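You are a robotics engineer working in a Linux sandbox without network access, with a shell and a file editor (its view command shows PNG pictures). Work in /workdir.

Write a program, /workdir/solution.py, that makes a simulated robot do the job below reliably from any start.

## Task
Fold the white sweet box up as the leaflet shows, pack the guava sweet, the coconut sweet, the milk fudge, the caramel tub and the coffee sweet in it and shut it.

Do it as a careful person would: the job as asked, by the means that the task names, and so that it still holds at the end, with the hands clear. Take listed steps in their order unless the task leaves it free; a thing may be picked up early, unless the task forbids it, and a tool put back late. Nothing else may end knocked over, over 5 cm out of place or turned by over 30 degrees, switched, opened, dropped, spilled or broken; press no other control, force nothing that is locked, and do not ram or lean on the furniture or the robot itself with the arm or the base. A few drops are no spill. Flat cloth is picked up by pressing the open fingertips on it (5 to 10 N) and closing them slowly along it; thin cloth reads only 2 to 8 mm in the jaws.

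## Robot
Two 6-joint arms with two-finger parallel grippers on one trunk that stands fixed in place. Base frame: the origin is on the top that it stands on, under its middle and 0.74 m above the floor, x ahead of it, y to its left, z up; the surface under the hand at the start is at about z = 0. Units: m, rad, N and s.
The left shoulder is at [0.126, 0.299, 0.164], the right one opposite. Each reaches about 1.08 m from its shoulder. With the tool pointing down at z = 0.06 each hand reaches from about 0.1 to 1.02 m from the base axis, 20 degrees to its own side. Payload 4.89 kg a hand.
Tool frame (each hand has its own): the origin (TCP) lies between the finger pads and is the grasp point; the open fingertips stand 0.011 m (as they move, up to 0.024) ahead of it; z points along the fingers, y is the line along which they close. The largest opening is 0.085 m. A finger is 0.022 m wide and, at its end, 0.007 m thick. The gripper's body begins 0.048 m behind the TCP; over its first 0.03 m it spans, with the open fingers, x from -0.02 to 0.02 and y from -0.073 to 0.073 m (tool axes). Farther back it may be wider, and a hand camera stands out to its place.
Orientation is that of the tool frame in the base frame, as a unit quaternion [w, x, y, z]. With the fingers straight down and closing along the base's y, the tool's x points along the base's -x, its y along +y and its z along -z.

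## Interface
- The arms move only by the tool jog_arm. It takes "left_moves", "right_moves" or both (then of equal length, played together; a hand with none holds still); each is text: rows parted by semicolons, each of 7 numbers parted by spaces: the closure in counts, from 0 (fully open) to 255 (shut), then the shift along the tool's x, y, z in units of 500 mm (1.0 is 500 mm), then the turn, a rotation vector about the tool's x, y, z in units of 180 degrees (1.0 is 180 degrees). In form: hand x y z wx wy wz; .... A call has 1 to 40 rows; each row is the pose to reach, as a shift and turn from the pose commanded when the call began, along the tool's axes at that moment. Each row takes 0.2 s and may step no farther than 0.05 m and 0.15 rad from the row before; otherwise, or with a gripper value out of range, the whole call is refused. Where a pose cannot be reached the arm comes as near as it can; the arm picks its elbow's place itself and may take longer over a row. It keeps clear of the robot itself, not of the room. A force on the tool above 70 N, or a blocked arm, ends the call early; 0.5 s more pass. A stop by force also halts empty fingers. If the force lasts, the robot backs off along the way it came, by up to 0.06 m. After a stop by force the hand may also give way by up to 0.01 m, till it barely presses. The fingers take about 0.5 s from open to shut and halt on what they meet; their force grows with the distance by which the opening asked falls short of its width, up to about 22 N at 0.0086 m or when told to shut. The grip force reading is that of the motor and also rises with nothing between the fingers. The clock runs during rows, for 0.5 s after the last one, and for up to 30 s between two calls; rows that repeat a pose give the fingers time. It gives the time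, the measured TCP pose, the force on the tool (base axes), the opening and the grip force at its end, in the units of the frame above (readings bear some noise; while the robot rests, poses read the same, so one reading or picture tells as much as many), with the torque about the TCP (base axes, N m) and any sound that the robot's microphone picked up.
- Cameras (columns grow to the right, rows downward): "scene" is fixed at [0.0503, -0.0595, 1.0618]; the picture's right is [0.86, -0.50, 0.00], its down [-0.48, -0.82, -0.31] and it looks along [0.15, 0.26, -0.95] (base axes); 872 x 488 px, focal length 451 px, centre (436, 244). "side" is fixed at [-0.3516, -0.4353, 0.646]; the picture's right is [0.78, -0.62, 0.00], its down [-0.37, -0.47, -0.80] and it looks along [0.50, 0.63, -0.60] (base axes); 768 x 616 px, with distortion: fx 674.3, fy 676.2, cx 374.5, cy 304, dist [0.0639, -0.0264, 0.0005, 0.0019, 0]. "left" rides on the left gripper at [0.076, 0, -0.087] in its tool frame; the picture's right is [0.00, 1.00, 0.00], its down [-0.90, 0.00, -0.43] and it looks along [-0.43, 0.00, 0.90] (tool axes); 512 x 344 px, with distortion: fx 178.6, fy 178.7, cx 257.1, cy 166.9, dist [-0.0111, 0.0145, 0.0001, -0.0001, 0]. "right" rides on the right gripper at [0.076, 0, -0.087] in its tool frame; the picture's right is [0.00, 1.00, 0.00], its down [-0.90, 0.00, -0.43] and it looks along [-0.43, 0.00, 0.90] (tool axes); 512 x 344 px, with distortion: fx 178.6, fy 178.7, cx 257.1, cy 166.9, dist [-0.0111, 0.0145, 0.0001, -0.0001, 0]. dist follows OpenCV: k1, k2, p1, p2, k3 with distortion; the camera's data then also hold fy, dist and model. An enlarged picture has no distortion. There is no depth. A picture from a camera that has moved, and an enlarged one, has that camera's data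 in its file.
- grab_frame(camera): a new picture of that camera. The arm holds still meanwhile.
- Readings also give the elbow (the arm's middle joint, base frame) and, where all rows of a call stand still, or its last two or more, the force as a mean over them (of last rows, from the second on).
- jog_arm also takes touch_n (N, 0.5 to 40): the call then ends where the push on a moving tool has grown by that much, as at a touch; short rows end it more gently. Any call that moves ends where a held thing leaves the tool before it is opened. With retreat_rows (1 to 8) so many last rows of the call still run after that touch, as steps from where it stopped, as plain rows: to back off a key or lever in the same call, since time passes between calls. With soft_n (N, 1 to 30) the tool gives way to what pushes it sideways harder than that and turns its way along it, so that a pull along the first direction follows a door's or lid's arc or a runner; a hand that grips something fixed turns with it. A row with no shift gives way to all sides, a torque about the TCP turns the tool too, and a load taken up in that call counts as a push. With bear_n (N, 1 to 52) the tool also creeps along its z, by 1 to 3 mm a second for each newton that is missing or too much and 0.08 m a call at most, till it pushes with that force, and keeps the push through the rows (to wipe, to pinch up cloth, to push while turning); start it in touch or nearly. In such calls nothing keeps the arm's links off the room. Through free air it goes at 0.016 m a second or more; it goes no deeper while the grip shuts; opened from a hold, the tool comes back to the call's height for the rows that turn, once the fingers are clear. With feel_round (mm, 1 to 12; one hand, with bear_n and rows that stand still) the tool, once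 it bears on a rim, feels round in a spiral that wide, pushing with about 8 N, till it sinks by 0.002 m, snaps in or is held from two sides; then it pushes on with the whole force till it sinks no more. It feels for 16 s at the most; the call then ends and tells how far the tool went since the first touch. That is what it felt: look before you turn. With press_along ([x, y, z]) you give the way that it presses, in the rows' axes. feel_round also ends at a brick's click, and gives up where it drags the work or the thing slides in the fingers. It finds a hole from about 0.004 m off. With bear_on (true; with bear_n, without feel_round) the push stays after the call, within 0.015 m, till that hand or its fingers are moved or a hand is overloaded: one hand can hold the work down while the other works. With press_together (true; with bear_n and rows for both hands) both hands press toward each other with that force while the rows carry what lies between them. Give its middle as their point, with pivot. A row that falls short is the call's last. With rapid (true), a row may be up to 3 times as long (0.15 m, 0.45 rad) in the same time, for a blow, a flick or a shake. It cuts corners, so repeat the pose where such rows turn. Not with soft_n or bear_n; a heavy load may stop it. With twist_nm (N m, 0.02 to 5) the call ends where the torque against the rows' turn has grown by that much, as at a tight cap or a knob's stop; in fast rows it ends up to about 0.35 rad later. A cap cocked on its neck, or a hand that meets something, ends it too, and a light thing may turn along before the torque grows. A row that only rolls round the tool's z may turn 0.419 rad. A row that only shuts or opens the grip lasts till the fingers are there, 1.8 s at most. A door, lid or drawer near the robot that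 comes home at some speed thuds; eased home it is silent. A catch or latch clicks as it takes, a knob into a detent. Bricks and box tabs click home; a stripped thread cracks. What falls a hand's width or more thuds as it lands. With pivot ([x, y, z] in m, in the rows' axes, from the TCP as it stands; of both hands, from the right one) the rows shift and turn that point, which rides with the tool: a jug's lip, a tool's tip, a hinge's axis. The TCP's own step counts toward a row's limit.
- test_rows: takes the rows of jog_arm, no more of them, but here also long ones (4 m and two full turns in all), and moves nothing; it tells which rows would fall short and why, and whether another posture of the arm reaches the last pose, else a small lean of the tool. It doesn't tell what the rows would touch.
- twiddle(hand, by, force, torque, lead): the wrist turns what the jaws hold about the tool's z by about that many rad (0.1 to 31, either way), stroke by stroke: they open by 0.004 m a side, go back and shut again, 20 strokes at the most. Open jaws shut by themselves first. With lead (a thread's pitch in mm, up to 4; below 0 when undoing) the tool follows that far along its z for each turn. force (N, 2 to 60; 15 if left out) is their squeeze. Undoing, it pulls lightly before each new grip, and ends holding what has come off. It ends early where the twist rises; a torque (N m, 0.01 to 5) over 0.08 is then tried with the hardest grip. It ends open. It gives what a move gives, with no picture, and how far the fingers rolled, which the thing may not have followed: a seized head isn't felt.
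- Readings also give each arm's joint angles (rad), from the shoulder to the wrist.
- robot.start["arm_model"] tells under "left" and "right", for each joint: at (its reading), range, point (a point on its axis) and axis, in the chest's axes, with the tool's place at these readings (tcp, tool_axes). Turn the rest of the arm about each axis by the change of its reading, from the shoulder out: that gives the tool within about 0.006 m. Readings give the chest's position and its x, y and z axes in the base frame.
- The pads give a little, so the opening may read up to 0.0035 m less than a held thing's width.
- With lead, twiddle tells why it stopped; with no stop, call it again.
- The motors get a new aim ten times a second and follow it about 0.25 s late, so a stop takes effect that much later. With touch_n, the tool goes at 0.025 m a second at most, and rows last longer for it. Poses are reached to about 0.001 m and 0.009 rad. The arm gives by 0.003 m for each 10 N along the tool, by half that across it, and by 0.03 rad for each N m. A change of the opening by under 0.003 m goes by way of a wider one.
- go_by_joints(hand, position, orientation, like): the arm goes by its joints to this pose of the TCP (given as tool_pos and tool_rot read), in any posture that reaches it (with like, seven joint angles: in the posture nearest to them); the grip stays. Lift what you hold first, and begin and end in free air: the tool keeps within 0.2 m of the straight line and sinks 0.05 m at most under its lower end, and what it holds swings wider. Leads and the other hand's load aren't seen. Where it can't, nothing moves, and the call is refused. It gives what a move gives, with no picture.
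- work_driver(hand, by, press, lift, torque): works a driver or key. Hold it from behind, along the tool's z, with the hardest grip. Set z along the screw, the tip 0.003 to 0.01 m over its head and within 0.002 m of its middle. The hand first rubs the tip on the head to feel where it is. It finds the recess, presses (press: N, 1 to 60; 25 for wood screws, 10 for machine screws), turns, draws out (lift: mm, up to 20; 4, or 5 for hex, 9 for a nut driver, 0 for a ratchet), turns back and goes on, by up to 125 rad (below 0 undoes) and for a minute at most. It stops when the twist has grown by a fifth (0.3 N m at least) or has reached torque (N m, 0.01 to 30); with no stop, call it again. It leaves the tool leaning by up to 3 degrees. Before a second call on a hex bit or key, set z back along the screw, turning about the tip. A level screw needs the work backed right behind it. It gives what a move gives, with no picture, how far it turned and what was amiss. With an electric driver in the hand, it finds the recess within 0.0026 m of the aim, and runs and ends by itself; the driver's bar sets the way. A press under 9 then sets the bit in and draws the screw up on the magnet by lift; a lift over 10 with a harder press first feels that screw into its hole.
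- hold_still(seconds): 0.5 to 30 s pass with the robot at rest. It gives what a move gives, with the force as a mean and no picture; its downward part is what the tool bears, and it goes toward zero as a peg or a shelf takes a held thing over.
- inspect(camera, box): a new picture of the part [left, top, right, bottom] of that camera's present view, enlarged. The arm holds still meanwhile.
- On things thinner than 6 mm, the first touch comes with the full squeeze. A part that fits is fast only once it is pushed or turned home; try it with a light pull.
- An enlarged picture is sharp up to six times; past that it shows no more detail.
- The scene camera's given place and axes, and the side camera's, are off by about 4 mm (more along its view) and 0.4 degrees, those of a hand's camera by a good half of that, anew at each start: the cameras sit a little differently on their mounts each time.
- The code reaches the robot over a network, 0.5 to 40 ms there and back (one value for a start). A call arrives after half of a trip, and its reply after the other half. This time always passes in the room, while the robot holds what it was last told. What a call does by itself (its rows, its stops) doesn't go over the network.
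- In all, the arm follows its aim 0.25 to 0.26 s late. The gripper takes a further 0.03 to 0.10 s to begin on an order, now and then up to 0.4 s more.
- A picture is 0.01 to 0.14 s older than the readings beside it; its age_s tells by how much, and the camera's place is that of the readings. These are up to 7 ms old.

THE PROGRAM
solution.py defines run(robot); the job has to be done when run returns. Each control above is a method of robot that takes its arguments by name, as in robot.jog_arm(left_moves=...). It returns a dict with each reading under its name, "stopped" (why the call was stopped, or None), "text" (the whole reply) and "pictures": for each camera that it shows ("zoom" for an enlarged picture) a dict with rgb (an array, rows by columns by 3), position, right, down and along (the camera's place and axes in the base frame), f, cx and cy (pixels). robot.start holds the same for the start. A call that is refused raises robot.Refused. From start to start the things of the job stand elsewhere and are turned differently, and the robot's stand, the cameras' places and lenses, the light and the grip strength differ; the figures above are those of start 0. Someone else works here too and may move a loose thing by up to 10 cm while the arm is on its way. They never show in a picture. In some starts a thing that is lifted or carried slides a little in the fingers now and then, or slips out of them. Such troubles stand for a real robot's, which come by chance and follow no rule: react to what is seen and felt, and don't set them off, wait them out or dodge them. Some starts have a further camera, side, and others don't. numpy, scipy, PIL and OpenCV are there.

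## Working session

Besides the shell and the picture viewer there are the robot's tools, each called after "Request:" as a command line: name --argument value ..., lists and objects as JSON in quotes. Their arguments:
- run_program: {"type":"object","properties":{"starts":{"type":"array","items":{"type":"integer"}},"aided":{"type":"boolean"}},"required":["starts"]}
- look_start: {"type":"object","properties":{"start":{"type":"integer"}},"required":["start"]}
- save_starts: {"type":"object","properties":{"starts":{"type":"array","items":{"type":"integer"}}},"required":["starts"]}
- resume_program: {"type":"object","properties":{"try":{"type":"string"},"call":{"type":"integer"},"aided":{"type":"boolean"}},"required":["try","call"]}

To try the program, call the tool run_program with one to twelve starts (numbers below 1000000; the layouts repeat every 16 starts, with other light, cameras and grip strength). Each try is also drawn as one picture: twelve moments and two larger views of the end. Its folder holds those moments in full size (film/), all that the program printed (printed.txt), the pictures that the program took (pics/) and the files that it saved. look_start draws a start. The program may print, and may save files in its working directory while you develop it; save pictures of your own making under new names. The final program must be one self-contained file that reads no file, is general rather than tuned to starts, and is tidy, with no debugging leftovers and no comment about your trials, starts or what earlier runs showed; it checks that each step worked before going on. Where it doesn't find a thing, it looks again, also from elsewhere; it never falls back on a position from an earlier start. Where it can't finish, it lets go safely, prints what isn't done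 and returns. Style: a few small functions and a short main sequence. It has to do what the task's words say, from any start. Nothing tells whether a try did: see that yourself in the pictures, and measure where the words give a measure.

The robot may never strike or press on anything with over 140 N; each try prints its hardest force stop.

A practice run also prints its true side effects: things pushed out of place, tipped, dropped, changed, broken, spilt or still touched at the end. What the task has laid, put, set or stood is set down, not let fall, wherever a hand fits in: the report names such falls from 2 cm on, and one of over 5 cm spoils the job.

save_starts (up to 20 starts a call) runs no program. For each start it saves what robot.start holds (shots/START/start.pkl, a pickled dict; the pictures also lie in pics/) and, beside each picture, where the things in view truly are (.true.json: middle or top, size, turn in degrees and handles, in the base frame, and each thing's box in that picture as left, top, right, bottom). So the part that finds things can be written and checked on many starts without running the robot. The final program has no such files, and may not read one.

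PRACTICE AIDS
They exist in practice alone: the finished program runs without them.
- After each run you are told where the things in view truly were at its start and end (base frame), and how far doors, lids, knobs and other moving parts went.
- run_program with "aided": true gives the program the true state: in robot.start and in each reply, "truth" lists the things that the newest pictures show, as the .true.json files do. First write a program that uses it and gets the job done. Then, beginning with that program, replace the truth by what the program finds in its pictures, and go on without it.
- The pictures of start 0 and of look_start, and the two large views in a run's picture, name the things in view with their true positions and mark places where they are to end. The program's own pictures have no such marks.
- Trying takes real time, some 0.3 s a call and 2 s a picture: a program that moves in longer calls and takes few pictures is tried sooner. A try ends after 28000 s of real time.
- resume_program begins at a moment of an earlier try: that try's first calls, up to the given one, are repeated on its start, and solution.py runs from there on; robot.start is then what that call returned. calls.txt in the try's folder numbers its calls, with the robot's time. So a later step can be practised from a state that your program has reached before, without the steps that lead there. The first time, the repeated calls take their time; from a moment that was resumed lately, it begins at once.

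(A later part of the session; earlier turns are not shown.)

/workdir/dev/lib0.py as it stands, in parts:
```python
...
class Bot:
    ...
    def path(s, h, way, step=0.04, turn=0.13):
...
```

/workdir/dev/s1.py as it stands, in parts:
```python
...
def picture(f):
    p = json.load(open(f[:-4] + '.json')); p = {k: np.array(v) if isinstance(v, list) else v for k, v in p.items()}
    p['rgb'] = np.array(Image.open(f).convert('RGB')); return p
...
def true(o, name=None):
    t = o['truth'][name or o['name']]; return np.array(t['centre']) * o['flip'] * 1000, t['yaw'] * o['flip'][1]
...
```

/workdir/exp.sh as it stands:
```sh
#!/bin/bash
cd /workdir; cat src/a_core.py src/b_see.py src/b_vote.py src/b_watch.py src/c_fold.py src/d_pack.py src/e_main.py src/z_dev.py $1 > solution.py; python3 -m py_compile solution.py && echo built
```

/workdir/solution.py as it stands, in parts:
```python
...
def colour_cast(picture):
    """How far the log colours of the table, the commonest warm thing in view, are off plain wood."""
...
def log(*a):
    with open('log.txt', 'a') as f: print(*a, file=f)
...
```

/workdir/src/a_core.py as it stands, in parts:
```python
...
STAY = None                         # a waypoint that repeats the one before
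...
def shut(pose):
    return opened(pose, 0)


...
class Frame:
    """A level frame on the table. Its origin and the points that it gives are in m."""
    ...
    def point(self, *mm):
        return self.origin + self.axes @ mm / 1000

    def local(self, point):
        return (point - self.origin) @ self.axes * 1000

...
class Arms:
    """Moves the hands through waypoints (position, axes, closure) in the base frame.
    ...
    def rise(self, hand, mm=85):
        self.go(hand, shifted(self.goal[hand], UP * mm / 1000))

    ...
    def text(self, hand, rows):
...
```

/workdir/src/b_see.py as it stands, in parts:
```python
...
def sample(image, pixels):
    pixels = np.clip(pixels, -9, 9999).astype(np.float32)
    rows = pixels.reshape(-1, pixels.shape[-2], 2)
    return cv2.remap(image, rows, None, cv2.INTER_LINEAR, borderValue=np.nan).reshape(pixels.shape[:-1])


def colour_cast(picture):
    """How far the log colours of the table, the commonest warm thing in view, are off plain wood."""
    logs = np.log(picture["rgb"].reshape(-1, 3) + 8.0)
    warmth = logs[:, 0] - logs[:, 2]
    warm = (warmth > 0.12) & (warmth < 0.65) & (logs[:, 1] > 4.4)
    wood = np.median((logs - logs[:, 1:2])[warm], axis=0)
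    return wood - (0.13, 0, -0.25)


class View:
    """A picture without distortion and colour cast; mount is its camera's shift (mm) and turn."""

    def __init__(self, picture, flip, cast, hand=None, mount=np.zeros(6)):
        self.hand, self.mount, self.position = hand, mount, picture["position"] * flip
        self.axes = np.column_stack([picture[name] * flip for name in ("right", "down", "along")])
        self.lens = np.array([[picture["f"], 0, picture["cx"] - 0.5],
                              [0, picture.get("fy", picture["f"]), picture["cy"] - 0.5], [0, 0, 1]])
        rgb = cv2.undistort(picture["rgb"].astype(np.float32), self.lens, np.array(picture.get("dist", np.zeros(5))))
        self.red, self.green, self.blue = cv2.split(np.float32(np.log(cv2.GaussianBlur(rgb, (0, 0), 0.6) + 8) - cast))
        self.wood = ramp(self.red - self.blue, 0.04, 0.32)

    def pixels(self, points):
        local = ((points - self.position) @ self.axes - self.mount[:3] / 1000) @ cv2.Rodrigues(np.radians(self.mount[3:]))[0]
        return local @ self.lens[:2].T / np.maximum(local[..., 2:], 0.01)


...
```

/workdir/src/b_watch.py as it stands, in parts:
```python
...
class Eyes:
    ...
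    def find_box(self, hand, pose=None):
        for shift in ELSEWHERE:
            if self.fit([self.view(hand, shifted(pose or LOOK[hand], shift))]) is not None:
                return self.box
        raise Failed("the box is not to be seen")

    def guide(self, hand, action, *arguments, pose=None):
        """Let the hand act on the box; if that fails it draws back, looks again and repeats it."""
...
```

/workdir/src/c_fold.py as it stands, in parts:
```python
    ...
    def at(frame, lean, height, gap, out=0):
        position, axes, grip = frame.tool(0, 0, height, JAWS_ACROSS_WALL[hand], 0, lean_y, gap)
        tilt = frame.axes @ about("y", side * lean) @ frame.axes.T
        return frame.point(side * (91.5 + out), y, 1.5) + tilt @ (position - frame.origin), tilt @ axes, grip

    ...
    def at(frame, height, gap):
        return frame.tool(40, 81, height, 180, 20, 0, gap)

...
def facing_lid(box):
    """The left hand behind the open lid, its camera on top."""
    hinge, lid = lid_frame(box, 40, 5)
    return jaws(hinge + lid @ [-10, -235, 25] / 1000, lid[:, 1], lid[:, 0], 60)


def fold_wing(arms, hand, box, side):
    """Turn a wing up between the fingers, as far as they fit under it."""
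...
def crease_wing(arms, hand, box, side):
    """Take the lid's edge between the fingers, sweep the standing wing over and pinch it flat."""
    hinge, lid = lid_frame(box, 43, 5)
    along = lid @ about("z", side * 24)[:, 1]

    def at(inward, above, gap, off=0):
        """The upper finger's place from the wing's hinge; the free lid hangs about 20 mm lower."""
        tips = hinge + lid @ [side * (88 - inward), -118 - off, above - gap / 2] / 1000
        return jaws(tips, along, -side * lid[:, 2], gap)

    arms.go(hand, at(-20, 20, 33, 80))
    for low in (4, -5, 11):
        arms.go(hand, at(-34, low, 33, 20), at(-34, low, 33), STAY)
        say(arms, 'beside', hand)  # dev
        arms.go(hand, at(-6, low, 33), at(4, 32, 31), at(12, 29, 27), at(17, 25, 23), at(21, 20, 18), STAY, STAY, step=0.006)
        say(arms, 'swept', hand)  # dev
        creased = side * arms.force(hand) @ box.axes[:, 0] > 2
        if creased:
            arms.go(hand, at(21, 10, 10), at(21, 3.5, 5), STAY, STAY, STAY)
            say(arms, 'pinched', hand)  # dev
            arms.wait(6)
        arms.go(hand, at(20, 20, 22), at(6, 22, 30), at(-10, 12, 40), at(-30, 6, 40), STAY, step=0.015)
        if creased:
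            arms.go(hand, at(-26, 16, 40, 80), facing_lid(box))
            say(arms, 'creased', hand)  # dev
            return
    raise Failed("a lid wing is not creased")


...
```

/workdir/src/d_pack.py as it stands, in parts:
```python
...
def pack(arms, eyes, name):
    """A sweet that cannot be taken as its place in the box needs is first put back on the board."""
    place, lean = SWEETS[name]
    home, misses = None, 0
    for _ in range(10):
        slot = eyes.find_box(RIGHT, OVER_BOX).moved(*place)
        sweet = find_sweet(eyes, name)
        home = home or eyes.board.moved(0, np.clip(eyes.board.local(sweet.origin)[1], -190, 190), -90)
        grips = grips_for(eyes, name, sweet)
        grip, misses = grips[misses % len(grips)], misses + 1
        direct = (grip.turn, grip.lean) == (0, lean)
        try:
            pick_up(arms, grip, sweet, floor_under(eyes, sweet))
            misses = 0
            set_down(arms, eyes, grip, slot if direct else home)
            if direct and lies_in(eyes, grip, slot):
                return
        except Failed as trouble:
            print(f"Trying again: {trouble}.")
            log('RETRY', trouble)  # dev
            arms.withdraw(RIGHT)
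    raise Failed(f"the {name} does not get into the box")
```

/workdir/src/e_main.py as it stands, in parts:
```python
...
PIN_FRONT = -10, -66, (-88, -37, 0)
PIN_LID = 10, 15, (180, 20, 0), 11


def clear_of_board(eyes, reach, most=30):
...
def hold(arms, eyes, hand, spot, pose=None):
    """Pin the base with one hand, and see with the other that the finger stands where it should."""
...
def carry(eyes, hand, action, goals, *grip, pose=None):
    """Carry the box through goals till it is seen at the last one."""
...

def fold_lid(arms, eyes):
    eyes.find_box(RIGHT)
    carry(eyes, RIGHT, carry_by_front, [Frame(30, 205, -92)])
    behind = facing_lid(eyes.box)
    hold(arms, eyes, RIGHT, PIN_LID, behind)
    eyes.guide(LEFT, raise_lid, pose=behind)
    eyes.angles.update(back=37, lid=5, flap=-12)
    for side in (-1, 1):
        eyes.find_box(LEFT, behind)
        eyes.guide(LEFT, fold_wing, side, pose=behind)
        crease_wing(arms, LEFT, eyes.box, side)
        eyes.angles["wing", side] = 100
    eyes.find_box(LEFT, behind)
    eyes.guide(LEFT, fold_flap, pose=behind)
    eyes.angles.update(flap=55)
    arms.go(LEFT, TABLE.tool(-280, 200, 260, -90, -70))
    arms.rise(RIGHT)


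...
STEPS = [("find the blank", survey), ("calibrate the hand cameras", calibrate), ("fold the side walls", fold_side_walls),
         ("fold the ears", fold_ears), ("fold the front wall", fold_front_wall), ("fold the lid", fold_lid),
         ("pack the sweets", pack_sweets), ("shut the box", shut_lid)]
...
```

View /tmp/a.png

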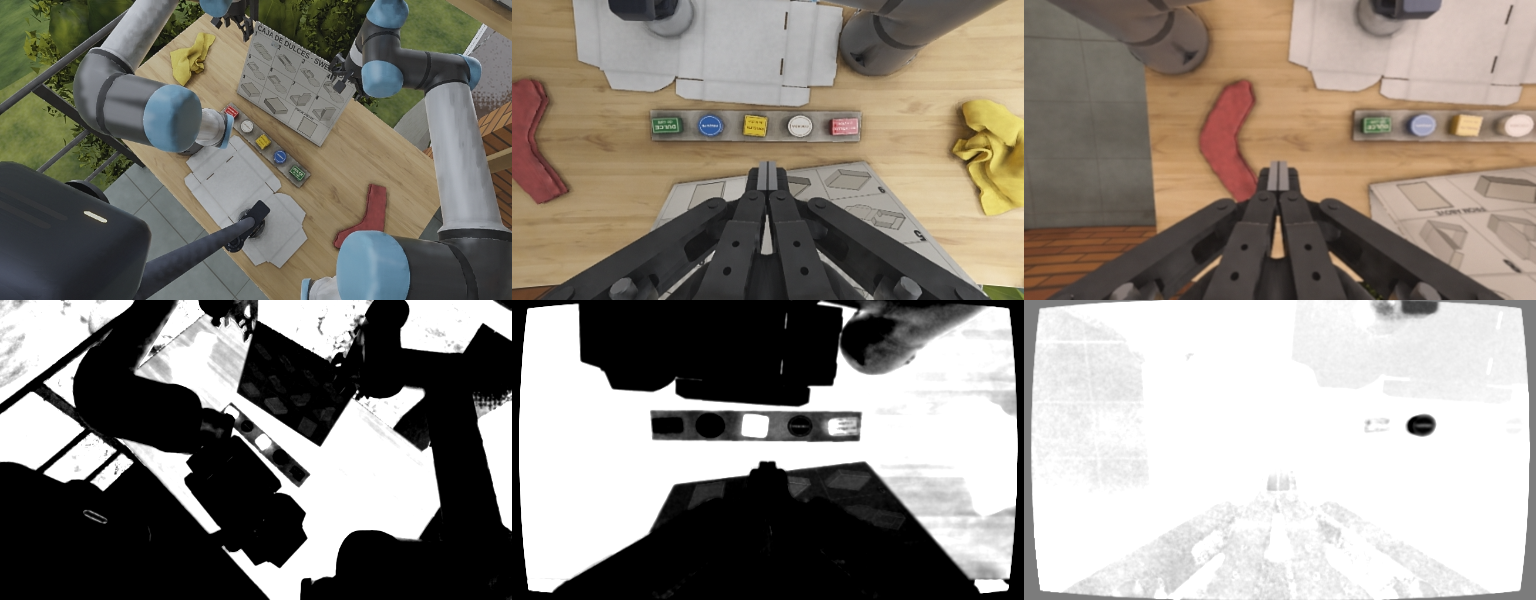

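Request:
save_starts --starts '[100,101,102,103,104,105,106,107,108,109,110,111,112,113,114,115,116,117,118,119]'

```text
shots/100: start.pkl, pics/000_scene.true.json, pics/000_right.true.json, pics/000_left.true.json, pics/000_side.true.json
shots/101: start.pkl, pics/000_scene.true.json, pics/000_right.true.json, pics/000_left.true.json, pics/000_side.true.json
shots/102: start.pkl, pics/000_scene.true.json, pics/000_right.true.json, pics/000_left.true.json, pics/000_side.true.json
shots/103: start.pkl, pics/000_scene.true.json, pics/000_right.true.json, pics/000_left.true.json, pics/000_side.true.json
shots/104: start.pkl, pics/000_scene.true.json, pics/000_right.true.json, pics/000_left.true.json, pics/000_side.true.json
shots/105: start.pkl, pics/000_scene.true.json, pics/000_right.true.json, pics/000_left.true.json, pics/000_side.true.json
shots/106: start.pkl, pics/000_scene.true.json, pics/000_right.true.json, pics/000_left.true.json, pics/000_side.true.json
shots/107: start.pkl, pics/000_scene.true.json, pics/000_right.true.json, pics/000_left.true.json, pics/000_side.true.json
shots/108: start.pkl, pics/000_scene.true.json, pics/000_right.true.json, pics/000_left.true.json, pics/000_side.true.json
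shots/109: start.pkl, pics/000_scene.true.json, pics/000_right.true.json, pics/000_left.true.json, pics/000_side.true.json
shots/110: start.pkl, pics/000_scene.true.json, pics/000_right.true.json, pics/000_left.true.json, pics/000_side.true.json
shots/111: start.pkl, pics/000_scene.true.json, pics/000_right.true.json, pics/000_left.true.json, pics/000_side.true.json
shots/112: start.pkl, pics/000_scene.true.json, pics/000_right.true.json, pics/000_left.true.json, pics/000_side.true.json
shots/113: start.pkl, pics/000_scene.true.json, pics/000_right.true.json, pics/000_left.true.json, pics/000_side.true.json
shots/114: start.pkl, pics/000_scene.true.json, pics/000_right.true.json, pics/000_left.true.json, pics/000_side.true.json
shots/115: start.pkl, pics/000_scene.true.json, pics/000_right.true.json, pics/000_left.true.json, pics/000_side.true.json
shots/116: start.pkl, pics/000_scene.true.json, pics/000_right.true.json, pics/000_left.true.json, pics/000_side.true.json
shots/117: start.pkl, pics/000_scene.true.json, pics/000_right.true.json, pics/000_left.true.json, pics/000_side.true.json
shots/118: start.pkl, pics/000_scene.true.json, pics/000_right.true.json, pics/000_left.true.json, pics/000_side.true.json
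shots/119: start.pkl, pics/000_scene.true.json, pics/000_right.true.json, pics/000_left.true.json, pics/000_side.true.json
```

```bash
cd /workdir; ls shots | sort -n | tr '\n' ' '; ls runs | tail -32 | tr '\n' ' '; df -h /workdir | tail -1
```

```text
0 1 2 3 4 5 6 7 8 9 10 11 12 13 14 15 100 101 102 103 104 105 106 107 108 109 110 111 112 113 114 115 116 117 118 119 054_start7 054_start8 055_start3 055_start9 056_start13 056_start3 056_start9 057_start16 057_start17 057_start18 057_start20 057_start21 057_start22 057_start23 057_start28 058_start16 059_start16 060_start16 061_start1 061_start10 061_start12 061_start15 061_start2 061_start7 062_start7 063_start7 064_start19 064_start24 064_start25 064_start27 064_start29 064_start30 /dev/vda        252G  2.8G   79G   4% /
```

```bash
cd /workdir; cat > dev/casts.py <<'EOF'
import sys,json,glob,cv2,numpy as np,re
sys.path.insert(0,'/workdir')
import solution as S
from PIL import Image
def load(f):
    p=json.load(open(f[:-4]+'.json')); p['rgb']=np.array(Image.open(f).convert('RGB'))
    for k in ('position','right','down','along'): p[k]=np.array(p[k])
    return p
def surveys():
    out={}
    for d in sorted(glob.glob('runs/0[4-9]*_start*'))+sorted(glob.glob('runs/1*_start*')):
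        s=int(d.split('start')[1])
        for h in ('left','right'):
            for f in sorted(glob.glob(f'{d}/pics/0[01]*_{h}.png'))[1:2]:
                p=load(f)
                if abs(abs(p['position'][1])-0.2)<0.02 and p['position'][2]>0.3 and int(f.split('/')[-1][:3])<9: out[s,h]=f
    return out
def starts(cams=('left','right','scene')):
    return {(int(d.split('/')[1]),h):f'{d}/pics/000_{h}.png' for d in glob.glob('shots/*') for h in cams}
EOF
cat > /tmp/c1.py <<'EOF'
exec(open('/workdir/dev/casts.py').read())
sv=surveys(); print(len(sv))
for k,f in sorted(sv.items()):
    p=load(f); L=np.log(p['rgb']+8.0); T=L-L[...,1:2]
    fing=np.median(np.vstack([T[270:330,205:235].reshape(-1,3),T[270:330,275:305].reshape(-1,3)]),axis=0)
    l=L.reshape(-1,3); t=T.reshape(-1,3); w=t[:,0]-t[:,2]; b=l[:,1]>4.4
    n=np.percentile(w[b],10); warm=b&(w-n>0.22)&(w-n<0.6); wood=np.median(t[warm],axis=0); card=np.median(t[b&(abs(w-n)<0.07)&(l[:,1]>4.9)],axis=0)
    print(k[0],k[1][0],'old',S.colour_cast(p)[[0,2]].round(2),'new',(wood-(0.13,0,-0.25))[[0,2]].round(2),'fing',fing[[0,2]].round(2),'card',card[[0,2]].round(2),'w-c',round((wood-card)@(1,0,-1),2), 'G',round(np.median(l[warm,1]),1))
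EOF
python3 /tmp/c1.py | sed -E 's/ +/ /g; s/\[ /[/g; s/0\./\./g'
```

```text
58
0 l old [-.04 .04] new [-.04 .05] fing [-.06 .07] card [-.05 .04] w-c .38 G 5.0
0 r old [-.02 -.01] new [-.02 -.01] fing [-.03 .03] card [-.03 .01] w-c .41 G 4.8
1 l old [-.03 .08] new [-.03 .08] fing [-.04 .1 ] card [-.03 .06] w-c .36 G 5.1
1 r old [.02 .03] new [.02 .03] fing [. .06] card [.01 .03] w-c .39 G 5.0
2 l old [-.03 .04] new [-.03 .05] fing [-.05 .06] card [-.04 .03] w-c .37 G 5.0
2 r old [-.03 .03] new [-.03 .03] fing [-.05 .07] card [-.04 .04] w-c .4 G 4.8
3 l old [. .04] new [. .04] fing [-.02 .06] card [-.01 .04] w-c .4 G 4.8
3 r old [.02 .03] new [.02 .03] fing [-.02 .06] card [-.01 .04] w-c .41 G 4.9
4 l old [-.09 .06] new [-.09 .06] fing [-.09 .07] card [-.08 .05] w-c .36 G 5.1
4 r old [-. .01] new [-. .] fing [-.01 .01] card [-. -.01] w-c .37 G 5.1
5 l old [-.03 .05] new [-.03 .05] fing [-.03 .05] card [-.01 .01] w-c .33 G 5.1
5 r old [-.04 .04] new [-.04 .04] fing [-.05 .05] card [-.03 .01] w-c .34 G 5.1
7 l old [.01 .01] new [.01 .01] fing [-.02 .05] card [-.01 .03] w-c .42 G 5.0
7 r old [.01 -.04] new [.01 -.04] fing [. .] card [-.01 -.01] w-c .43 G 4.9
8 l old [.03 -.01] new [.03 -.01] fing [.02 .02] card [.02 -.01] w-c .4 G 5.0
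8 r old [-.04 .05] new [-.04 .05] fing [-.06 .08] card [-.05 .06] w-c .4 G 4.8
9 l old [-.03 .02] new [-.03 .02] fing [. .03] card [.01 -.01] w-c .32 G 5.0
9 r old [.03 -.02] new [.05 -.04] fing [.06 -.03] card [.07 -.05] w-c .35 G 5.2
10 l old [-.03 .03] new [-.02 .03] fing [-.01 .03] card [-.01 .01] w-c .35 G 5.1
10 r old [.03 -.01] new [.04 -.03] fing [.03 -.01] card [.03 -.02] w-c .39 G 4.9
11 l old [-.01 -.02] new [-. -.02] fing [-.02 .02] card [-.01 . ] w-c .41 G 4.9
11 r old [.02 -.07] new [.03 -.08] fing [.02 -.03] card [.02 -.05] w-c .44 G 4.8
12 l old [.04 -. ] new [.05 -.01] fing [.04 . ] card [.04 -.02] w-c .38 G 5.2
12 r old [.01 -. ] new [.01 -.01] fing [-.01 .03] card [-. .01] w-c .41 G 5.0
13 l old [-.05 .05] new [-.05 .05] fing [-.06 .07] card [-.04 .03] w-c .35 G 5.2
13 r old [-. .04] new [-. .04] fing [-.01 .05] card [-. -.] w-c .34 G 5.1
14 l old [-.01 .03] new [-.01 .03] fing [-.01 .05] card [.01 -.01] w-c .33 G 5.1
14 r old [.05 .01] new [.05 . ] fing [.04 .03] card [.05 -.02] w-c .36 G 5.1
15 l old [-.06 .07] new [-.06 .07] fing [-.06 .07] card [-.04 .04] w-c .33 G 5.1
15 r old [-.01 .03] new [-.01 .03] fing [-.02 .04] card [-.01 -.02] w-c .33 G 5.2
16 l old [.01 .03] new [.01 .03] fing [-.02 .05] card [. .02] w-c .38 G 4.9
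16 r old [-.03 .03] new [-.03 .03] fing [-.06 .06] card [-.05 .04] w-c .41 G 4.9
17 l old [-.02 -. ] new [-.02 -.01] fing [-.04 .02] card [-.03 . ] w-c .39 G 4.9
17 r old [.04 -.02] new [.04 -.03] fing [.01 .01] card [.02 -.01] w-c .43 G 5.0
18 l old [-.06 .06] new [-.06 .06] fing [-.06 .06] card [-.04 .01] w-c .32 G 5.2
18 r old [.03 .02] new [.03 .01] fing [.01 .03] card [.02 -.01] w-c .36 G 5.1
19 l old [.02 -.02] new [.02 -.03] fing [. .01] card [.01 -.01] w-c .41 G 5.0
19 r old [.01 -.04] new [.01 -.04] fing [. .] card [-.01 -.01] w-c .43 G 4.9
20 l old [.01 -.01] new [.01 -.02] fing [. .02] card [. -.01] w-c .4 G 5.0
20 r old [. -.03] new [. -.03] fing [-.02 .02] card [-.01 -.01] w-c .41 G 4.9
21 l old [-. .02] new [. .01] fing [-.02 .02] card [. .01] w-c .37 G 4.9
21 r old [-.03 .02] new [-.04 .02] fing [-.05 .05] card [-.05 .03] w-c .4 G 5.0
22 l old [.02 -.04] new [.02 -.05] fing [. -.02] card [.01 -.04] w-c .4 G 4.9
22 r old [.05 -.05] new [.06 -.06] fing [.05 -.02] card [.05 -.05] w-c .41 G 4.9
23 l old [-.01 .04] new [-.01 .04] fing [-.03 .06] card [-.02 .04] w-c .39 G 5.0
23 r old [-.02 .07] new [-.02 .07] fing [-.03 .1 ] card [-.04 .07] w-c .39 G 5.0
24 l old [. -.01] new [.01 -.01] fing [. .01] card [. .] w-c .4 G 5.0
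24 r old [-.02 .16] new [.1 -.06] fing [.09 -.04] card [.09 -.04] w-c .41 G 5.0
25 l old [.02 .02] new [.03 .02] fing [.01 .05] card [.03 . ] w-c .36 G 5.0
25 r old [-.03 .06] new [-.03 .06] fing [-.05 .09] card [-.03 .05] w-c .38 G 5.1
27 l old [.01 -.02] new [.03 -.04] fing [.04 -.03] card [.04 -.04] w-c .38 G 5.1
27 r old [.01 -.04] new [.02 -.06] fing [.02 -.03] card [.02 -.04] w-c .39 G 4.9
28 l old [.03 -.03] new [.04 -.04] fing [.02 . ] card [.02 -.02] w-c .41 G 5.0
28 r old [.01 -.02] new [.01 -.02] fing [-.02 .03] card [-.02 .02] w-c .44 G 4.8
29 l old [-.02 .01] new [-.02 .01] fing [-.03 .04] card [-.02 .02] w-c .39 G 5.0
29 r old [.03 -.01] new [.04 -.02] fing [.01 .01] card [.03 -.01] w-c .4 G 5.0
30 l old [.03 .01] new [.04 .01] fing [.03 .04] card [.04 . ] w-c .37 G 4.9
30 r old [-.07 .07] new [-.07 .07] fing [-.09 .11] card [-.08 .06] w-c .37 G 5.1
```

```bash
cd /workdir; cat > /tmp/c2.py <<'EOF'
exec(open('/workdir/dev/casts.py').read())
def new(p,q):
    logs=np.log(p['rgb'].reshape(-1,3)+8.0); bright=logs[logs[:,1]>np.median(logs[:,1])]
    tints=bright-bright[:,1:2]; w=tints[:,0]-tints[:,2]; w=w-np.percentile(w,q)
    return np.median(tints[(w>0.22)&(w<0.6)],axis=0)-(0.13,0,-0.25)
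def pair(p):
    logs=np.log(p['rgb'].reshape(-1,3)+8.0); tints=(logs-logs[:,1:2])[logs[:,1]>np.median(logs[:,1])]
    W=np.array((0.13,0,-0.25))
    count=lambda c:np.sum(np.abs(tints[::7]-c).max(axis=1)<0.05)
    casts=[np.array((r,0,b)) for r in np.arange(-0.2,0.21,0.025) for b in np.arange(-0.2,0.21,0.025)]
    c=max(casts,key=lambda c:count(c)*count(c+W))
    return np.median(tints[np.abs(tints-c-W).max(axis=1)<0.1],axis=0)-W
rows=[]
for k,f in sorted(starts(('scene',)).items()):
    p=load(f); T=json.load(open(f[:-4]+'.true.json')); T=T if isinstance(T,list) else T.get('things') or T.get('truth')
    t=[x for x in T if x['name']=='white sweet box']
    if not t: print(k,'no truth'); continue
    t=t[0]; v=S.View(p,np.ones(3),np.zeros(3)); F=S.Frame(t['centre'][0]*1000,t['centre'][1]*1000,t['yaw']-180)
    pts=np.array([F.point(x,y,3) for x in range(-80,81,10) for y in range(-280,180,10)]); px=v.pixels(pts)[None]
    g=S.sample(v.green,px)[0]; w=S.sample(v.red-v.blue,px)[0]; card=np.median(w[g>np.percentile(g,60)])
    rows.append([k[0],card]+[card-c@(1,0,-1) for c in (S.colour_cast(p),new(p,10),new(p,25),pair(p))])
rows=np.array(rows); np.set_printoptions(precision=2,suppress=True,linewidth=200); print(rows[:,1:].min(0),rows[:,1:].max(0),rows[:,1:].std(0))
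D=np.array([[ (c-pair(p))@(1,0,-1) for c in (S.colour_cast(p),new(p,10),new(p,25))] for p in map(load,surveys().values())]); print(D.min(0),D.max(0))
st=starts(('left','right')); D=np.array([[pair(p)@(1,0,-1)]+[ (c-pair(p))@(1,0,-1) for c in (S.colour_cast(p),new(p,10),new(p,25))] for p in map(load,st.values())]); print(D.min(0),D.max(0),D.std(0))
EOF
python3 /tmp/c2.py
```

```text
[-0.1  -0.05 -0.05 -0.05 -0.04] [0.11 0.12 0.39 0.07 0.07] [0.05 0.04 0.13 0.03 0.03]
[-0.34 -0.   -0.  ] [0.04 0.01 0.02]
[-0.2  -0.3  -0.01 -0.  ] [0.13 0.04 0.04 0.35] [0.07 0.05 0.01 0.09]
```

```bash
cd /workdir; python3 - <<'EOF'
p='src/b_see.py'; s=open(p).read()
old=s[s.index('def colour_cast'):s.index('class View')]
new='''def colour_cast(picture):
    """The shift of the log colours under which the picture's brighter half holds most grey and most wood."""
    logs = np.log(picture["rgb"][::3, ::3].reshape(-1, 3) + 8.0)
    tints, wood = (logs - logs[:, 1:2])[logs[:, 1] > np.median(logs[:, 1])], np.array([0.13, 0, -0.25])

    def near(tint, within=0.05):
        return tints[np.abs(tints - tint).max(axis=1) < within]

    casts = np.array([(red, 0, blue) for red in range(-8, 9) for blue in range(-8, 9)]) / 40
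    cast = max(casts, key=lambda cast: len(near(cast)) * len(near(cast + wood)))
    return np.median(near(cast + wood, 0.1), axis=0) - wood


'''
open(p,'w').write(s.replace(old,new))
p='src/d_pack.py'; s=open(p).read()
s=s.replace("grips[misses % len(grips)]","grips[misses // 2 % len(grips)]").replace("    for _ in range(10):\n        slot","    for _ in range(14):\n        slot")
open(p,'w').write(s)
EOF
./exp.sh; python3 /tmp/c2.py; for d in runs/05[67]* runs/061* runs/064*; do echo -n "${d:5} "; awk '/STEP 5/{f=1} /STEP 6/{f=0} f' $d/log.txt | grep -E "pin r|swept|creased" | sed -E 's/.*pin r.*F=\[[^,]*,[^,]*,([0-9]+).*BOX \[([0-9]+),([0-9]+),[0-9]\] (-?[0-9]+).*/pin\1 \2,\3,\4/; s/.*swept.*F=\[[^,]*,([^,]*),.*/F\1/; s/.*creased.*BOX \[([0-9]+),([0-9]+),[0-9]\] (-?[0-9]+).*/\1,\2,\3/' | tr '\n' ' '; echo; done
```

```text
built
[-0.1  -0.04 -0.05 -0.05 -0.04] [0.11 0.07 0.39 0.07 0.07] [0.05 0.03 0.13 0.03 0.03]
[-0. -0. -0.] [0.   0.01 0.02]
[-0.2  -0.   -0.01 -0.  ] [0.13 0.02 0.04 0.35] [0.07 0.   0.01 0.09]
056_start13 pin35 30,205,-92 F4.6 28,207,-91 F-5.6 27,209,-91 
056_start3 pin35 30,206,-92 F4.4 28,208,-92 F-3.9 28,210,-92 
056_start9 pin31 29,204,-92 F3.3 26,204,-91 F-2.7 26,206,-92 
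057_start16 pin35 30,205,-92 F5.2 28,207,-91 F-2.0 F-4.5 29,211,-92 
057_start17 pin35 30,205,-92 F3.5 27,207,-91 F-4.8 27,208,-92 
057_start18 pin35 30,205,-92 F3.7 28,207,-91 F-4.5 28,209,-93 
057_start20 pin33 30,205,-92 F3.9 28,207,-91 F-4.1 28,209,-92 
057_start21 pin37 30,206,-92 F4.8 28,207,-91 F-2.6 28,211,-91 
057_start22 pin36 30,205,-92 F3.6 29,207,-91 F-5.1 29,209,-92 
057_start23 pin38 29,205,-92 F3.1 28,208,-91 F-6.5 29,211,-92 
057_start28 pin34 30,207,-92 F4.6 29,209,-91 F-2.3 28,210,-92 
061_start1 pin34 30,207,-92 F4.3 28,208,-92 F-3.1 28,211,-92 
061_start10 pin34 30,206,-92 F4.8 28,208,-92 F-3.0 28,211,-92 
061_start12 pin34 31,207,-92 F3.3 29,207,-91 F-5.4 29,211,-93 
061_start15 pin33 30,204,-92 F2.8 28,206,-92 F-3.6 28,208,-93 
061_start2 pin34 30,204,-92 F4.5 29,206,-91 F-4.3 29,207,-91 
061_start7 pin31 31,203,-92 F2.5 28,205,-92 F-4.1 29,209,-92 
064_start19 pin36 28,207,-92 F1.3 F0.8 F2.3 26,207,-91 F-4.7 26,208,-91 
064_start24 
064_start25 pin34 30,205,-92 F4.3 28,207,-91 F-4.4 28,208,-92 
064_start27 pin34 30,206,-92 F3.4 28,207,-92 F-1.8 F-4.8 28,210,-94 
064_start29 pin35 30,205,-92 F6.2 29,199,-88 
064_start30 pin35 30,205,-92 F5.1 28,204,-91 F-3.5 28,206,-92 
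```

```bash
cd /workdir; for d in runs/064_start19 runs/064_start29 runs/064_start27 runs/057_start23 runs/057_start16; do echo $d; awk '/STEP 5/{f=1} /STEP 6/{f=0} f' $d/log.txt | grep -E "see|beside|swept|pinched|creased" | sed -E 's/ (fw|lbe|rbe|lfe|rfe|ls|rs|iw|wt|lf)=-?[0-9]+;?//g; s/^\[[0-9.]+\] //; s/\|\| BOX [^ ]* [^ ]* t0;//; s/ d0.*err/ err/; s/ l: / /' | tail -n +4| cut -c1-100 | head -14; done
```

```text
runs/064_start19
see fold_lid [27,211,-92] err [-0.2,0.7,0.1]
beside p=[-190,349,131] F=[0.4,-0.4,-0.5] w=32.8  rlw=68;
swept p=[-176,295,147] F=[-1.0,1.3,2.3] w=18.9  l=3; rlw=150;
beside p=[-198,350,124] F=[1.0,-0.2,-1.1] w=33.3  rlw=81;
swept p=[-176,295,146] F=[-0.4,0.8,-0.3] w=16.4  l=2; rlw=151;
beside p=[-186,349,136] F=[1.3,0.2,0.0] w=33.3  rlw=84;
swept p=[-176,295,147] F=[-0.1,2.3,-0.8] w=15.5  l=2; rlw=151;
pinched p=[-183,295,140] F=[0.2,2.5,-0.4] w=5.8  l=2; rlw=172;
creased p=[-255,229,230] F=[0.1,0.0,0.1] w=60.1 
see fold_lid [26,208,-91] err [-0.1,1.3,0.4]
beside p=[-196,79,127] F=[0.4,-0.1,0.4] w=32.9  llw=68;
swept p=[-181,132,146] F=[0.5,-4.7,0.7] w=16.8  l=2; llw=152;
pinched p=[-188,134,139] F=[-0.5,-0.8,0.9] w=7.0  l=4; llw=172;
creased p=[-259,220,229] F=[-0.8,0.1,0.1] w=60.3 
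runs/064_start29
see fold_lid [31,205,-91] err [3.4,-1.6,0.5]
beside p=[-187,343,130] F=[0.7,-0.4,-0.3] w=32.9  rlw=69;
swept p=[-172,289,146] F=[1.3,6.2,0.1] w=19.2  rlw=121;
pinched p=[-180,289,139] F=[1.5,3.4,-0.5] w=7.2  rlw=154;
creased p=[-252,223,230] F=[-0.2,0.1,0.7] w=60.0 
see fold_lid [31,197,-88] err [2.2,-1.9,0.2]
runs/064_start27
see fold_lid [28,208,-92] err [-0.6,1.0,0.0]
beside p=[-190,347,131] F=[-0.2,-0.8,0.1] w=33.1  rlw=68;
swept p=[-174,294,146] F=[-1.3,3.4,1.0] w=18.0  l=6; rlw=151;
pinched p=[-181,293,140] F=[-1.5,3.3,0.9] w=6.8  l=7; rlw=172;
creased p=[-254,229,229] F=[0.2,-0.3,0.1] w=60.4 
see fold_lid [27,209,-91] err [-1.2,1.8,0.8]
beside p=[-199,83,130] F=[-0.8,-0.5,0.8] w=32.7  llw=68;
swept p=[-181,136,146] F=[-0.5,-1.8,1.6] w=19.7  llw=141;
beside p=[-205,82,123] F=[-0.7,-1.2,0.5] w=33.0  llw=80;
swept p=[-180,135,146] F=[-1.2,-4.8,0.2] w=18.1  llw=142;
pinched p=[-187,136,140] F=[-1.9,-2.7,0.6] w=7.5  llw=168;
creased p=[-256,226,230] F=[-0.2,-0.4,-0.3] w=60.0 
see fold_lid [27,211,-93] d1.0 q0.97 n208 err [-0.6,1.4,0.7]
runs/057_start23
see fold_lid [30,207,-92] err [2.4,0.4,0.4]
beside p=[-184,346,129] F=[0.5,0.4,0.0] w=32.8  rlw=68;
swept p=[-173,292,147] F=[0.7,3.1,-0.2] w=21.0  l=4; rlw=146;
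pinched p=[-180,292,141] F=[0.2,-0.4,0.1] w=7.0  l=4; rlw=172;
creased p=[-252,226,229] F=[-0.4,-0.5,-0.2] w=60.1 
see fold_lid [29,208,-91] err [1.4,0.1,0.1]
beside p=[-195,80,128] F=[0.2,-0.4,0.0] w=32.8  llw=69;
swept p=[-178,132,147] F=[-0.9,-6.5,0.1] w=18.4  l=3; llw=144;
pinched p=[-186,134,140] F=[-1.0,-2.1,-0.3] w=5.9  l=3; llw=172;
creased p=[-254,223,230] F=[0.5,-0.3,-0.8] w=59.5 
see fold_lid [28,211,-92] d1.0 q0.93 n199 err [-0.5,0.1,-0.0]
runs/057_start16
see fold_lid [29,207,-91] err [-0.5,0.4,0.6]
beside p=[-190,345,130] F=[-0.3,-0.2,-0.1] w=32.9  rlw=68;
swept p=[-175,290,146] F=[-0.3,5.2,0.2] w=19.1  l=8; rlw=148;
pinched p=[-182,290,140] F=[-0.7,0.9,0.4] w=6.7  l=8; rlw=172;
creased p=[-255,224,230] F=[-1.1,0.3,0.5] w=59.9 
see fold_lid [27,209,-90] err [-1.0,1.5,0.6]
beside p=[-196,80,130] F=[0.0,-0.6,0.0] w=32.8  llw=68;
swept p=[-179,133,146] F=[2.6,-2.0,-0.3] w=19.1  l=6; llw=146;
beside p=[-202,78,125] F=[0.1,-0.5,0.3] w=32.6  llw=81;
swept p=[-179,131,147] F=[-1.2,-4.5,-0.5] w=18.4  llw=144;
pinched p=[-186,133,141] F=[0.1,-3.5,0.1] w=6.9  llw=170;
creased p=[-256,220,230] F=[-1.0,-0.1,-0.6] w=60.6 
see fold_lid [28,212,-92] d1.0 q0.99 n222 err [-0.9,1.2,0.5]
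```

```bash
cd /workdir; grep -nE " (30[5-9]|31[0-2])\.[0-9]" runs/064_start29/calls.txt | cut -c1-90 | head; tail -1 runs/064_start29/log.txt >/dev/null; grep "end l" runs/064_start29/log.txt | grep -oE "(rlw|llw)=[0-9]+"; cat > /tmp/x3.py <<'EOF'

class Rec:
    def __init__(s): s.way=[]
    def go(s, hand, *way, **k): s.way += [w for w in way if w is not None]
    def gap(s, h): return 3
    def wait(s, t): pass
    def force(s, h): return s.f
def say(*a): pass
def run(robot):
    arms = Arms(robot)
    for dy, dyaw in ((0,0),(-4,2),(-8,4),(4,-2),(8,-4),(12,-6),(16,-8),(24,-12)):
        box = Frame(28, 207 + dy, -92 + dyaw); out = []
        for name, fn, a in (('w-', fold_wing, (-1,)), ('c-', crease_wing, (-1,)), ('w+', fold_wing, (1,)), ('c+', crease_wing, (1,)), ('flap', fold_flap, ())):
            r = Rec(); r.f = box.axes[:, 0] * 5 * (a[0] if a else 1)
            if name[0] == 'c':
                fold_wing(r, LEFT, box, *a); r.way = r.way[-1:]
            fn(r, LEFT, box, *a)
            t = robot.test_rows(left_moves=arms.text(LEFT, r.way[:40]))['text']
            out.append(name + ':' + ('ok' if 'short' not in t or 'none' in t[:60] else t[:170].replace('\n', ' ')))
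        log(dy, dyaw, out)
    log(t)
EOF
./exp.sh /tmp/x3.py
```

```text
154:154 306.7 s jog_arm
155:155 308.1 s jog_arm
156:156 311.4 s jog_arm
157:157 311.4 s grab_frame
built
```

Request:
resume_program --try "064_start29" --call 157 --aided true

```text
start 29: the program ran to its end; ended at 312 s after 40 calls; force stops 0; side effects: sweet box is still touched; picture: runs/066_start29/film.png
truly, at the start (base frame, m): white sweet box middle [0.032, 0.201, 0.002], turned 156.0 degrees; guava sweet middle [0.243, 0.108, 0.018], turned 90.0 degrees; white sweet box inside top [0.031, 0.199, 0.003], turned 156.0 degrees; coconut sweet middle [0.249, 0.198, 0.018], turned 86.0 degrees; milk fudge middle [0.255, 0.288, 0.018], turned 80.0 degrees; caramel tub middle [0.261, 0.378, 0.018], turned 86.0 degrees; coffee sweet middle [0.267, 0.468, 0.018], turned 89.0 degrees; sweet box leaflet middle [0.444, 0.213, 0.133], turned -87.0 degrees; yellow face cloth middle [0.306, 0.663, 0.02], its own corners [[0.208, 0.677, 0.003], [0.285, 0.605, 0.003], [0.479, 0.682, 0.003], [0.275, 0.773, 0.005]], 34% lying open; sweets board middle [0.255, 0.288, 0.005], turned 86.0 degrees; white sweet box left side middle [0.138, 0.153, 0.002], turned to 0.0 degrees (shut 90.0, open 0.0); white sweet box left front ear middle [0.183, 0.253, 0.002], turned to -0.0 degrees (shut 90.0, open 0.0)
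truly, at the end (base frame, m): white sweet box middle [0.028, 0.207, 0.001], turned 88.0 degrees; guava sweet middle [0.243, 0.108, 0.018], turned 90.0 degrees; white sweet box inside top [0.026, 0.207, 0.003], turned 88.0 degrees; coconut sweet middle [0.249, 0.198, 0.018], turned 86.0 degrees; milk fudge middle [0.255, 0.288, 0.018], turned 80.0 degrees; caramel tub middle [0.261, 0.378, 0.018], turned 86.0 degrees; coffee sweet middle [0.267, 0.468, 0.018], turned 89.0 degrees; white sweet box inner wall middle [0.105, 0.205, 0.027], turned to 90.9 degrees (shut 90.0, open 0.0); white sweet box front wall middle [0.112, 0.204, 0.026], turned to 89.4 degrees (shut 90.0, open 0.0); white sweet box wall top middle [0.109, 0.205, 0.051], turned to 88.2 degrees (shut 90.0, open 0.0); white sweet box left front ear middle [0.107, 0.142, 0.026], turned to 89.6 degrees (shut 90.0, open 0.0); white sweet box left side middle [0.026, 0.116, 0.026], turned to 90.3 degrees (shut 90.0, open 0.0); white sweet box lid flap middle [-0.23, 0.214, 0.147], turned to -9.9 degrees (shut 90.0, open 0.0); white sweet box right front ear middle [0.111, 0.267, 0.026], turned to 89.6 degrees (shut 90.0, open 0.0); white sweet box right side middle [0.031, 0.298, 0.026], turned to 90.2 degrees (shut 90.0, open 0.0); white sweet box left back ear middle [-0.054, 0.145, 0.026], turned to 91.7 degrees (shut 90.0, open 0.0)
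truly, parts that move: white sweet box left side turns from 90 (shut) to 0 (open) degrees: 0 at the start, 0 to 161.2 on the way, 90.3 at the end; white sweet box left front ear turns from 90 (shut) to 0 (open) degrees: -0 at the start, -78.9 to 172 on the way, 89.6 at the end; white sweet box left lid wing turns from 90 (shut) to 0 (open) degrees: 0 at the start, 0 to 0.1 on the way, 0 at the end; white sweet box left back ear turns from 90 (shut) to 0 (open) degrees: 0 at the start, -78.9 to 172 on the way, 91.7 at the end; white sweet box front wall turns from 90 (shut) to 0 (open) degrees: -0 at the start, -0.1 to 90.6 on the way, 89.4 at the end; white sweet box wall top turns from 90 (shut) to 0 (open) degrees: -0 at the start, -0 to 97.8 on the way, 88.2 at the end; white sweet box inner wall turns from 90 (shut) to 0 (open) degrees: -0 at the start, -0 to 107.9 on the way, 90.9 at the end; white sweet box back wall turns from 90 (shut) to 0 (open) degrees: -0 at the start, -0.4 to 90.6 on the way, 90.6 at the end
```

```bash
cd /workdir; cat $(ls -d runs/* | tail -1)/log.txt | cut -c1-700
```

```text
restored /workdir/runs/064_start29/states.txt None
0 0 ['w-:ok', 'c-:ok', 'w+:ok', 'c+:ok', 'flap:ok']
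-4 2 ['w-:ok', 'c-:ok', 'w+:ok', 'c+:ok', 'flap:ok']
-8 4 ['w-:ok', 'c-:ok', 'w+:ok', "c+:left hand would fall short: row 6, 7, 8, 9, 13, 14, 15 (row 6: the arm would meet the robot's body; short by 0.023 m and 0.0 rad; another posture of the arm reaches the l", 'flap:ok']
4 -2 ['w-:ok', 'c-:ok', 'w+:ok', 'c+:ok', 'flap:ok']
8 -4 ['w-:ok', 'c-:ok', 'w+:ok', 'c+:ok', 'flap:ok']
12 -6 ['w-:ok', 'c-:left hand would fall short: row 2, 3, 4, 15, 16 (row 2: joint 1 at its end (1 is at the shoulder); short by 0.006 m and 0.105 rad; another posture of the arm reaches the ', 'w+:ok', 'c+:ok', 'flap:ok']
16 -8 ['w-:ok', 'c-:left hand would fall short: row 2, 3, 4, 15, 16, 17 (row 2: joint 1 at its end (1 is at the shoulder); short by 0.014 m and 0.297 rad; another posture of the arm reaches ', 'w+:ok', 'c+:ok', 'flap:ok']
24 -12 ['w-:left hand would fall short: row 1, 2 (row 1: joint 1 at its end (1 is at the shoulder); short by 0.02 m and 0.122 rad; another posture of the arm reaches the last pose)', 'c-:left hand would fall short: row 2, 3, 4, 5, 6, 13, 14, 15, 16, 17 (row 2: joint 1 at its end (1 is at the shoulder); short by 0.029 m and 0.611 rad; another posture of th', 'w+:ok', 'c+:ok', 'flap:ok']
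every row is in reach
```

```bash
cd /workdir; python3 - <<'EOF'
p='src/c_fold.py'; s=open(p).read()
old=s[s.index("        creased = side * arms.force(hand)"):s.index("        arms.go(hand, at(20, 20, 22)")]
new='''        arms.go(hand, at(21, 10, 10), shut(at(21, 4, 6)), STAY, STAY, STAY)
        say(arms, 'pinched', hand)  # dev
        creased = arms.gap(hand) > 4.6      # two layers of card
        if creased:
            arms.wait(6)
'''
open(p,'w').write(s.replace(old,new))
p='src/e_main.py'; s=open(p).read()
old=s[s.index("def fold_lid("):s.index("    eyes.find_box(LEFT, behind)\n    eyes.guide(LEFT, fold_flap")]
new='''def hold_for_lid(arms, eyes):
    eyes.find_box(RIGHT)
    carry(eyes, RIGHT, carry_by_front, [LID_PLACE])
    hold(arms, eyes, RIGHT, PIN_LID, facing_lid(LID_PLACE))


def fold_lid(arms, eyes):
    behind = facing_lid(LID_PLACE)
    hold_for_lid(arms, eyes)
    eyes.guide(LEFT, raise_lid, pose=behind)
    eyes.angles.update(back=37, lid=5, flap=-12)
    for side in (-1, 1):
        if abs(LID_PLACE.local(eyes.find_box(LEFT, behind).point(0, -220, 0))[0]) > 14:
            arms.rise(RIGHT)
            hold_for_lid(arms, eyes)
        eyes.guide(LEFT, fold_wing, side, pose=behind)
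        crease_wing(arms, LEFT, eyes.box, side)
        eyes.angles["wing", side] = 100
'''
s=s.replace(old,new).replace('''PIN_LID = 10, 15, (180, 20, 0), 11
''','''PIN_LID = 10, 15, (180, 20, 0), 11
LID_PLACE = Frame(30, 207, -93)     # here the left hand reaches both lid wings
''')
open(p,'w').write(s)
EOF
cat > /tmp/x4.py <<'EOF'

del STEPS[6:]
EOF
./exp.sh /tmp/x4.py; for s in 29 19; do t=$(grep "STEP 5" runs/064_start$s/log.txt | tr -d '[]' | cut -d' ' -f1); grep " $t s" runs/064_start$s/calls.txt; done
```

```text
built
140 273.4 s jog_arm
156 296.1 s jog_arm
```

Request:
resume_program --try "064_start29" --call 140 --aided true

```text
start 29: the program ran to its end; ended at 403 s after 49 calls; force stops 0; side effects: none; picture: runs/067_start29/film.png
truly, at the start (base frame, m): white sweet box middle [0.032, 0.201, 0.002], turned 156.0 degrees; guava sweet middle [0.243, 0.108, 0.018], turned 90.0 degrees; white sweet box inside top [0.031, 0.199, 0.003], turned 156.0 degrees; coconut sweet middle [0.249, 0.198, 0.018], turned 86.0 degrees; milk fudge middle [0.255, 0.288, 0.018], turned 80.0 degrees; caramel tub middle [0.261, 0.378, 0.018], turned 86.0 degrees; coffee sweet middle [0.267, 0.468, 0.018], turned 89.0 degrees; sweet box leaflet middle [0.444, 0.213, 0.133], turned -87.0 degrees; yellow face cloth middle [0.306, 0.663, 0.02], its own corners [[0.208, 0.677, 0.003], [0.285, 0.605, 0.003], [0.479, 0.682, 0.003], [0.275, 0.773, 0.005]], 34% lying open; sweets board middle [0.255, 0.288, 0.005], turned 86.0 degrees; white sweet box left side middle [0.138, 0.153, 0.002], turned to 0.0 degrees (shut 90.0, open 0.0); white sweet box left front ear middle [0.183, 0.253, 0.002], turned to -0.0 degrees (shut 90.0, open 0.0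)
truly, at the end (base frame, m): white sweet box middle [0.027, 0.209, 0.002], turned 88.0 degrees; guava sweet middle [0.243, 0.108, 0.018], turned 90.0 degrees; white sweet box inside top [0.026, 0.209, 0.003], turned 88.0 degrees; coconut sweet middle [0.249, 0.198, 0.018], turned 86.0 degrees; milk fudge middle [0.255, 0.288, 0.018], turned 80.0 degrees; caramel tub middle [0.261, 0.378, 0.018], turned 86.0 degrees; coffee sweet middle [0.267, 0.468, 0.018], turned 89.0 degrees; white sweet box wall top middle [0.108, 0.206, 0.051], turned to 88.1 degrees (shut 90.0, open 0.0); white sweet box inner wall middle [0.104, 0.206, 0.027], turned to 91.1 degrees (shut 90.0, open 0.0); white sweet box front wall middle [0.112, 0.206, 0.026], turned to 89.4 degrees (shut 90.0, open 0.0); white sweet box left front ear middle [0.106, 0.144, 0.026], turned to 89.6 degrees (shut 90.0, open 0.0); white sweet box left side middle [0.024, 0.117, 0.026], turned to 90.2 degrees (shut 90.0, open 0.0); white sweet box right front ear middle [0.11, 0.268, 0.026], turned to 89.6 degrees (shut 90.0, open 0.0); white sweet box right side middle [0.031, 0.3, 0.026], turned to 90.2 degrees (shut 90.0, open 0.0); white sweet box left back ear middle [-0.055, 0.148, 0.026], turned to 91.6 degrees (shut 90.0, open 0.0); white sweet box right back ear middle [-0.051, 0.275, 0.026], turned to 90.8 degrees (shut 90.0, open 0.0)
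truly, parts that move: white sweet box left side turns from 90 (shut) to 0 (open) degrees: 0 at the start, 0 to 161.2 on the way, 90.2 at the end; white sweet box left front ear turns from 90 (shut) to 0 (open) degrees: -0 at the start, -78.9 to 172 on the way, 89.6 at the end; white sweet box left lid wing turns from 90 (shut) to 0 (open) degrees: 0 at the start, 0 to 172 on the way, 102.1 at the end; white sweet box left back ear turns from 90 (shut) to 0 (open) degrees: 0 at the start, -78.9 to 172 on the way, 91.6 at the end; white sweet box front wall turns from 90 (shut) to 0 (open) degrees: -0 at the start, -0.1 to 90.6 on the way, 89.4 at the end; white sweet box wall top turns from 90 (shut) to 0 (open) degrees: -0 at the start, -0 to 97.8 on the way, 88.1 at the end; white sweet box inner wall turns from 90 (shut) to 0 (open) degrees: -0 at the start, -0 to 107.9 on the way, 91.1 at the end; white sweet box back wall turns from 90 (shut) to 0 (open) degrees: -0 at the start, -0.4 to 90.6 on the way, 39.4 at the end
The box is folded, packed and shut.
```

Request:
resume_program --try "064_start19" --call 156 --aided true

```text
start 19: the program ran to its end; ended at 426 s after 50 calls; force stops 0; side effects: none; picture: runs/068_start19/film.png
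truly, at the start (base frame, m): white sweet box middle [0.107, 0.16, 0.002], turned 172.0 degrees; guava sweet middle [0.331, 0.303, 0.018], turned -87.0 degrees; white sweet box inside top [0.107, 0.159, 0.003], turned 172.0 degrees; coconut sweet middle [0.329, 0.213, 0.018], turned -91.0 degrees; milk fudge middle [0.327, 0.123, 0.018], turned -97.0 degrees; caramel tub middle [0.324, 0.033, 0.018], turned -91.0 degrees; coffee sweet middle [0.322, -0.057, 0.018], turned -88.0 degrees; yellow face cloth middle [0.356, 0.613, 0.02], its own corners [[0.258, 0.627, 0.003], [0.335, 0.556, 0.003], [0.529, 0.632, 0.003], [0.325, 0.723, 0.005]], 34% lying open; sweet box leaflet middle [0.529, 0.156, 0.133], turned -90.0 degrees; sweets board middle [0.327, 0.123, 0.005], turned -91.0 degrees
truly, at the end (base frame, m): white sweet box middle [0.026, 0.21, 0.002], turned 86.0 degrees; guava sweet middle [0.331, 0.303, 0.018], turned -87.0 degrees; white sweet box inside top [0.024, 0.21, 0.003], turned 86.0 degrees; coconut sweet middle [0.329, 0.213, 0.018], turned -91.0 degrees; milk fudge middle [0.327, 0.123, 0.018], turned -97.0 degrees; caramel tub middle [0.324, 0.033, 0.018], turned -91.0 degrees; coffee sweet middle [0.322, -0.057, 0.018], turned -88.0 degrees; white sweet box wall top middle [0.107, 0.205, 0.051], turned to 85.8 degrees (shut 90.0, open 0.0); white sweet box inner wall middle [0.103, 0.205, 0.027], turned to 93.3 degrees (shut 90.0, open 0.0); white sweet box front wall middle [0.11, 0.205, 0.026], turned to 89.4 degrees (shut 90.0, open 0.0); white sweet box left front ear middle [0.103, 0.143, 0.026], turned to 89.6 degrees (shut 90.0, open 0.0); white sweet box left side middle [0.02, 0.119, 0.026], turned to 90.0 degrees (shut 90.0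, open 0.0); white sweet box right front ear middle [0.111, 0.267, 0.026], turned to 89.6 degrees (shut 90.0, open 0.0); white sweet box right side middle [0.032, 0.301, 0.026], turned to 90.0 degrees (shut 90.0, open 0.0); white sweet box left back ear middle [-0.057, 0.151, 0.026], turned to 94.0 degrees (shut 90.0, open 0.0); white sweet box right back ear middle [-0.05, 0.279, 0.026], turned to 91.9 degrees (shut 90.0, open 0.0)
truly, parts that move: white sweet box left lid wing turns from 90 (shut) to 0 (open) degrees: 0 at the start, 0 to 172 on the way, 102.3 at the end; white sweet box lid flap turns from 90 (shut) to 0 (open) degrees: 0 at the start, -37.3 to 99.6 on the way, 55.7 at the end; white sweet box left back ear turns from 90 (shut) to 0 (open) degrees: 0 at the start, -78.8 to 172 on the way, 94 at the end; white sweet box lid turns from 90 (shut) to 0 (open) degrees: 0 at the start, -1.5 to 4.5 on the way, 2.3 at the end; white sweet box back wall turns from 90 (shut) to 0 (open) degrees: -0 at the start, -0.9 to 90.6 on the way, 38.8 at the end; white sweet box left front ear turns from 90 (shut) to 0 (open) degrees: -0 at the start, -78.8 to 172 on the way, 89.6 at the end; white sweet box left side turns from 90 (shut) to 0 (open) degrees: 0 at the start, 0 to 161 on the way, 90 at the end; white sweet box front wall turns from 90 (shut) to 0 (open) degrees: -0 at the start, -0.1 to 90.6 on the way, 89.4 at the end
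The box is folded, packed and shut.
```

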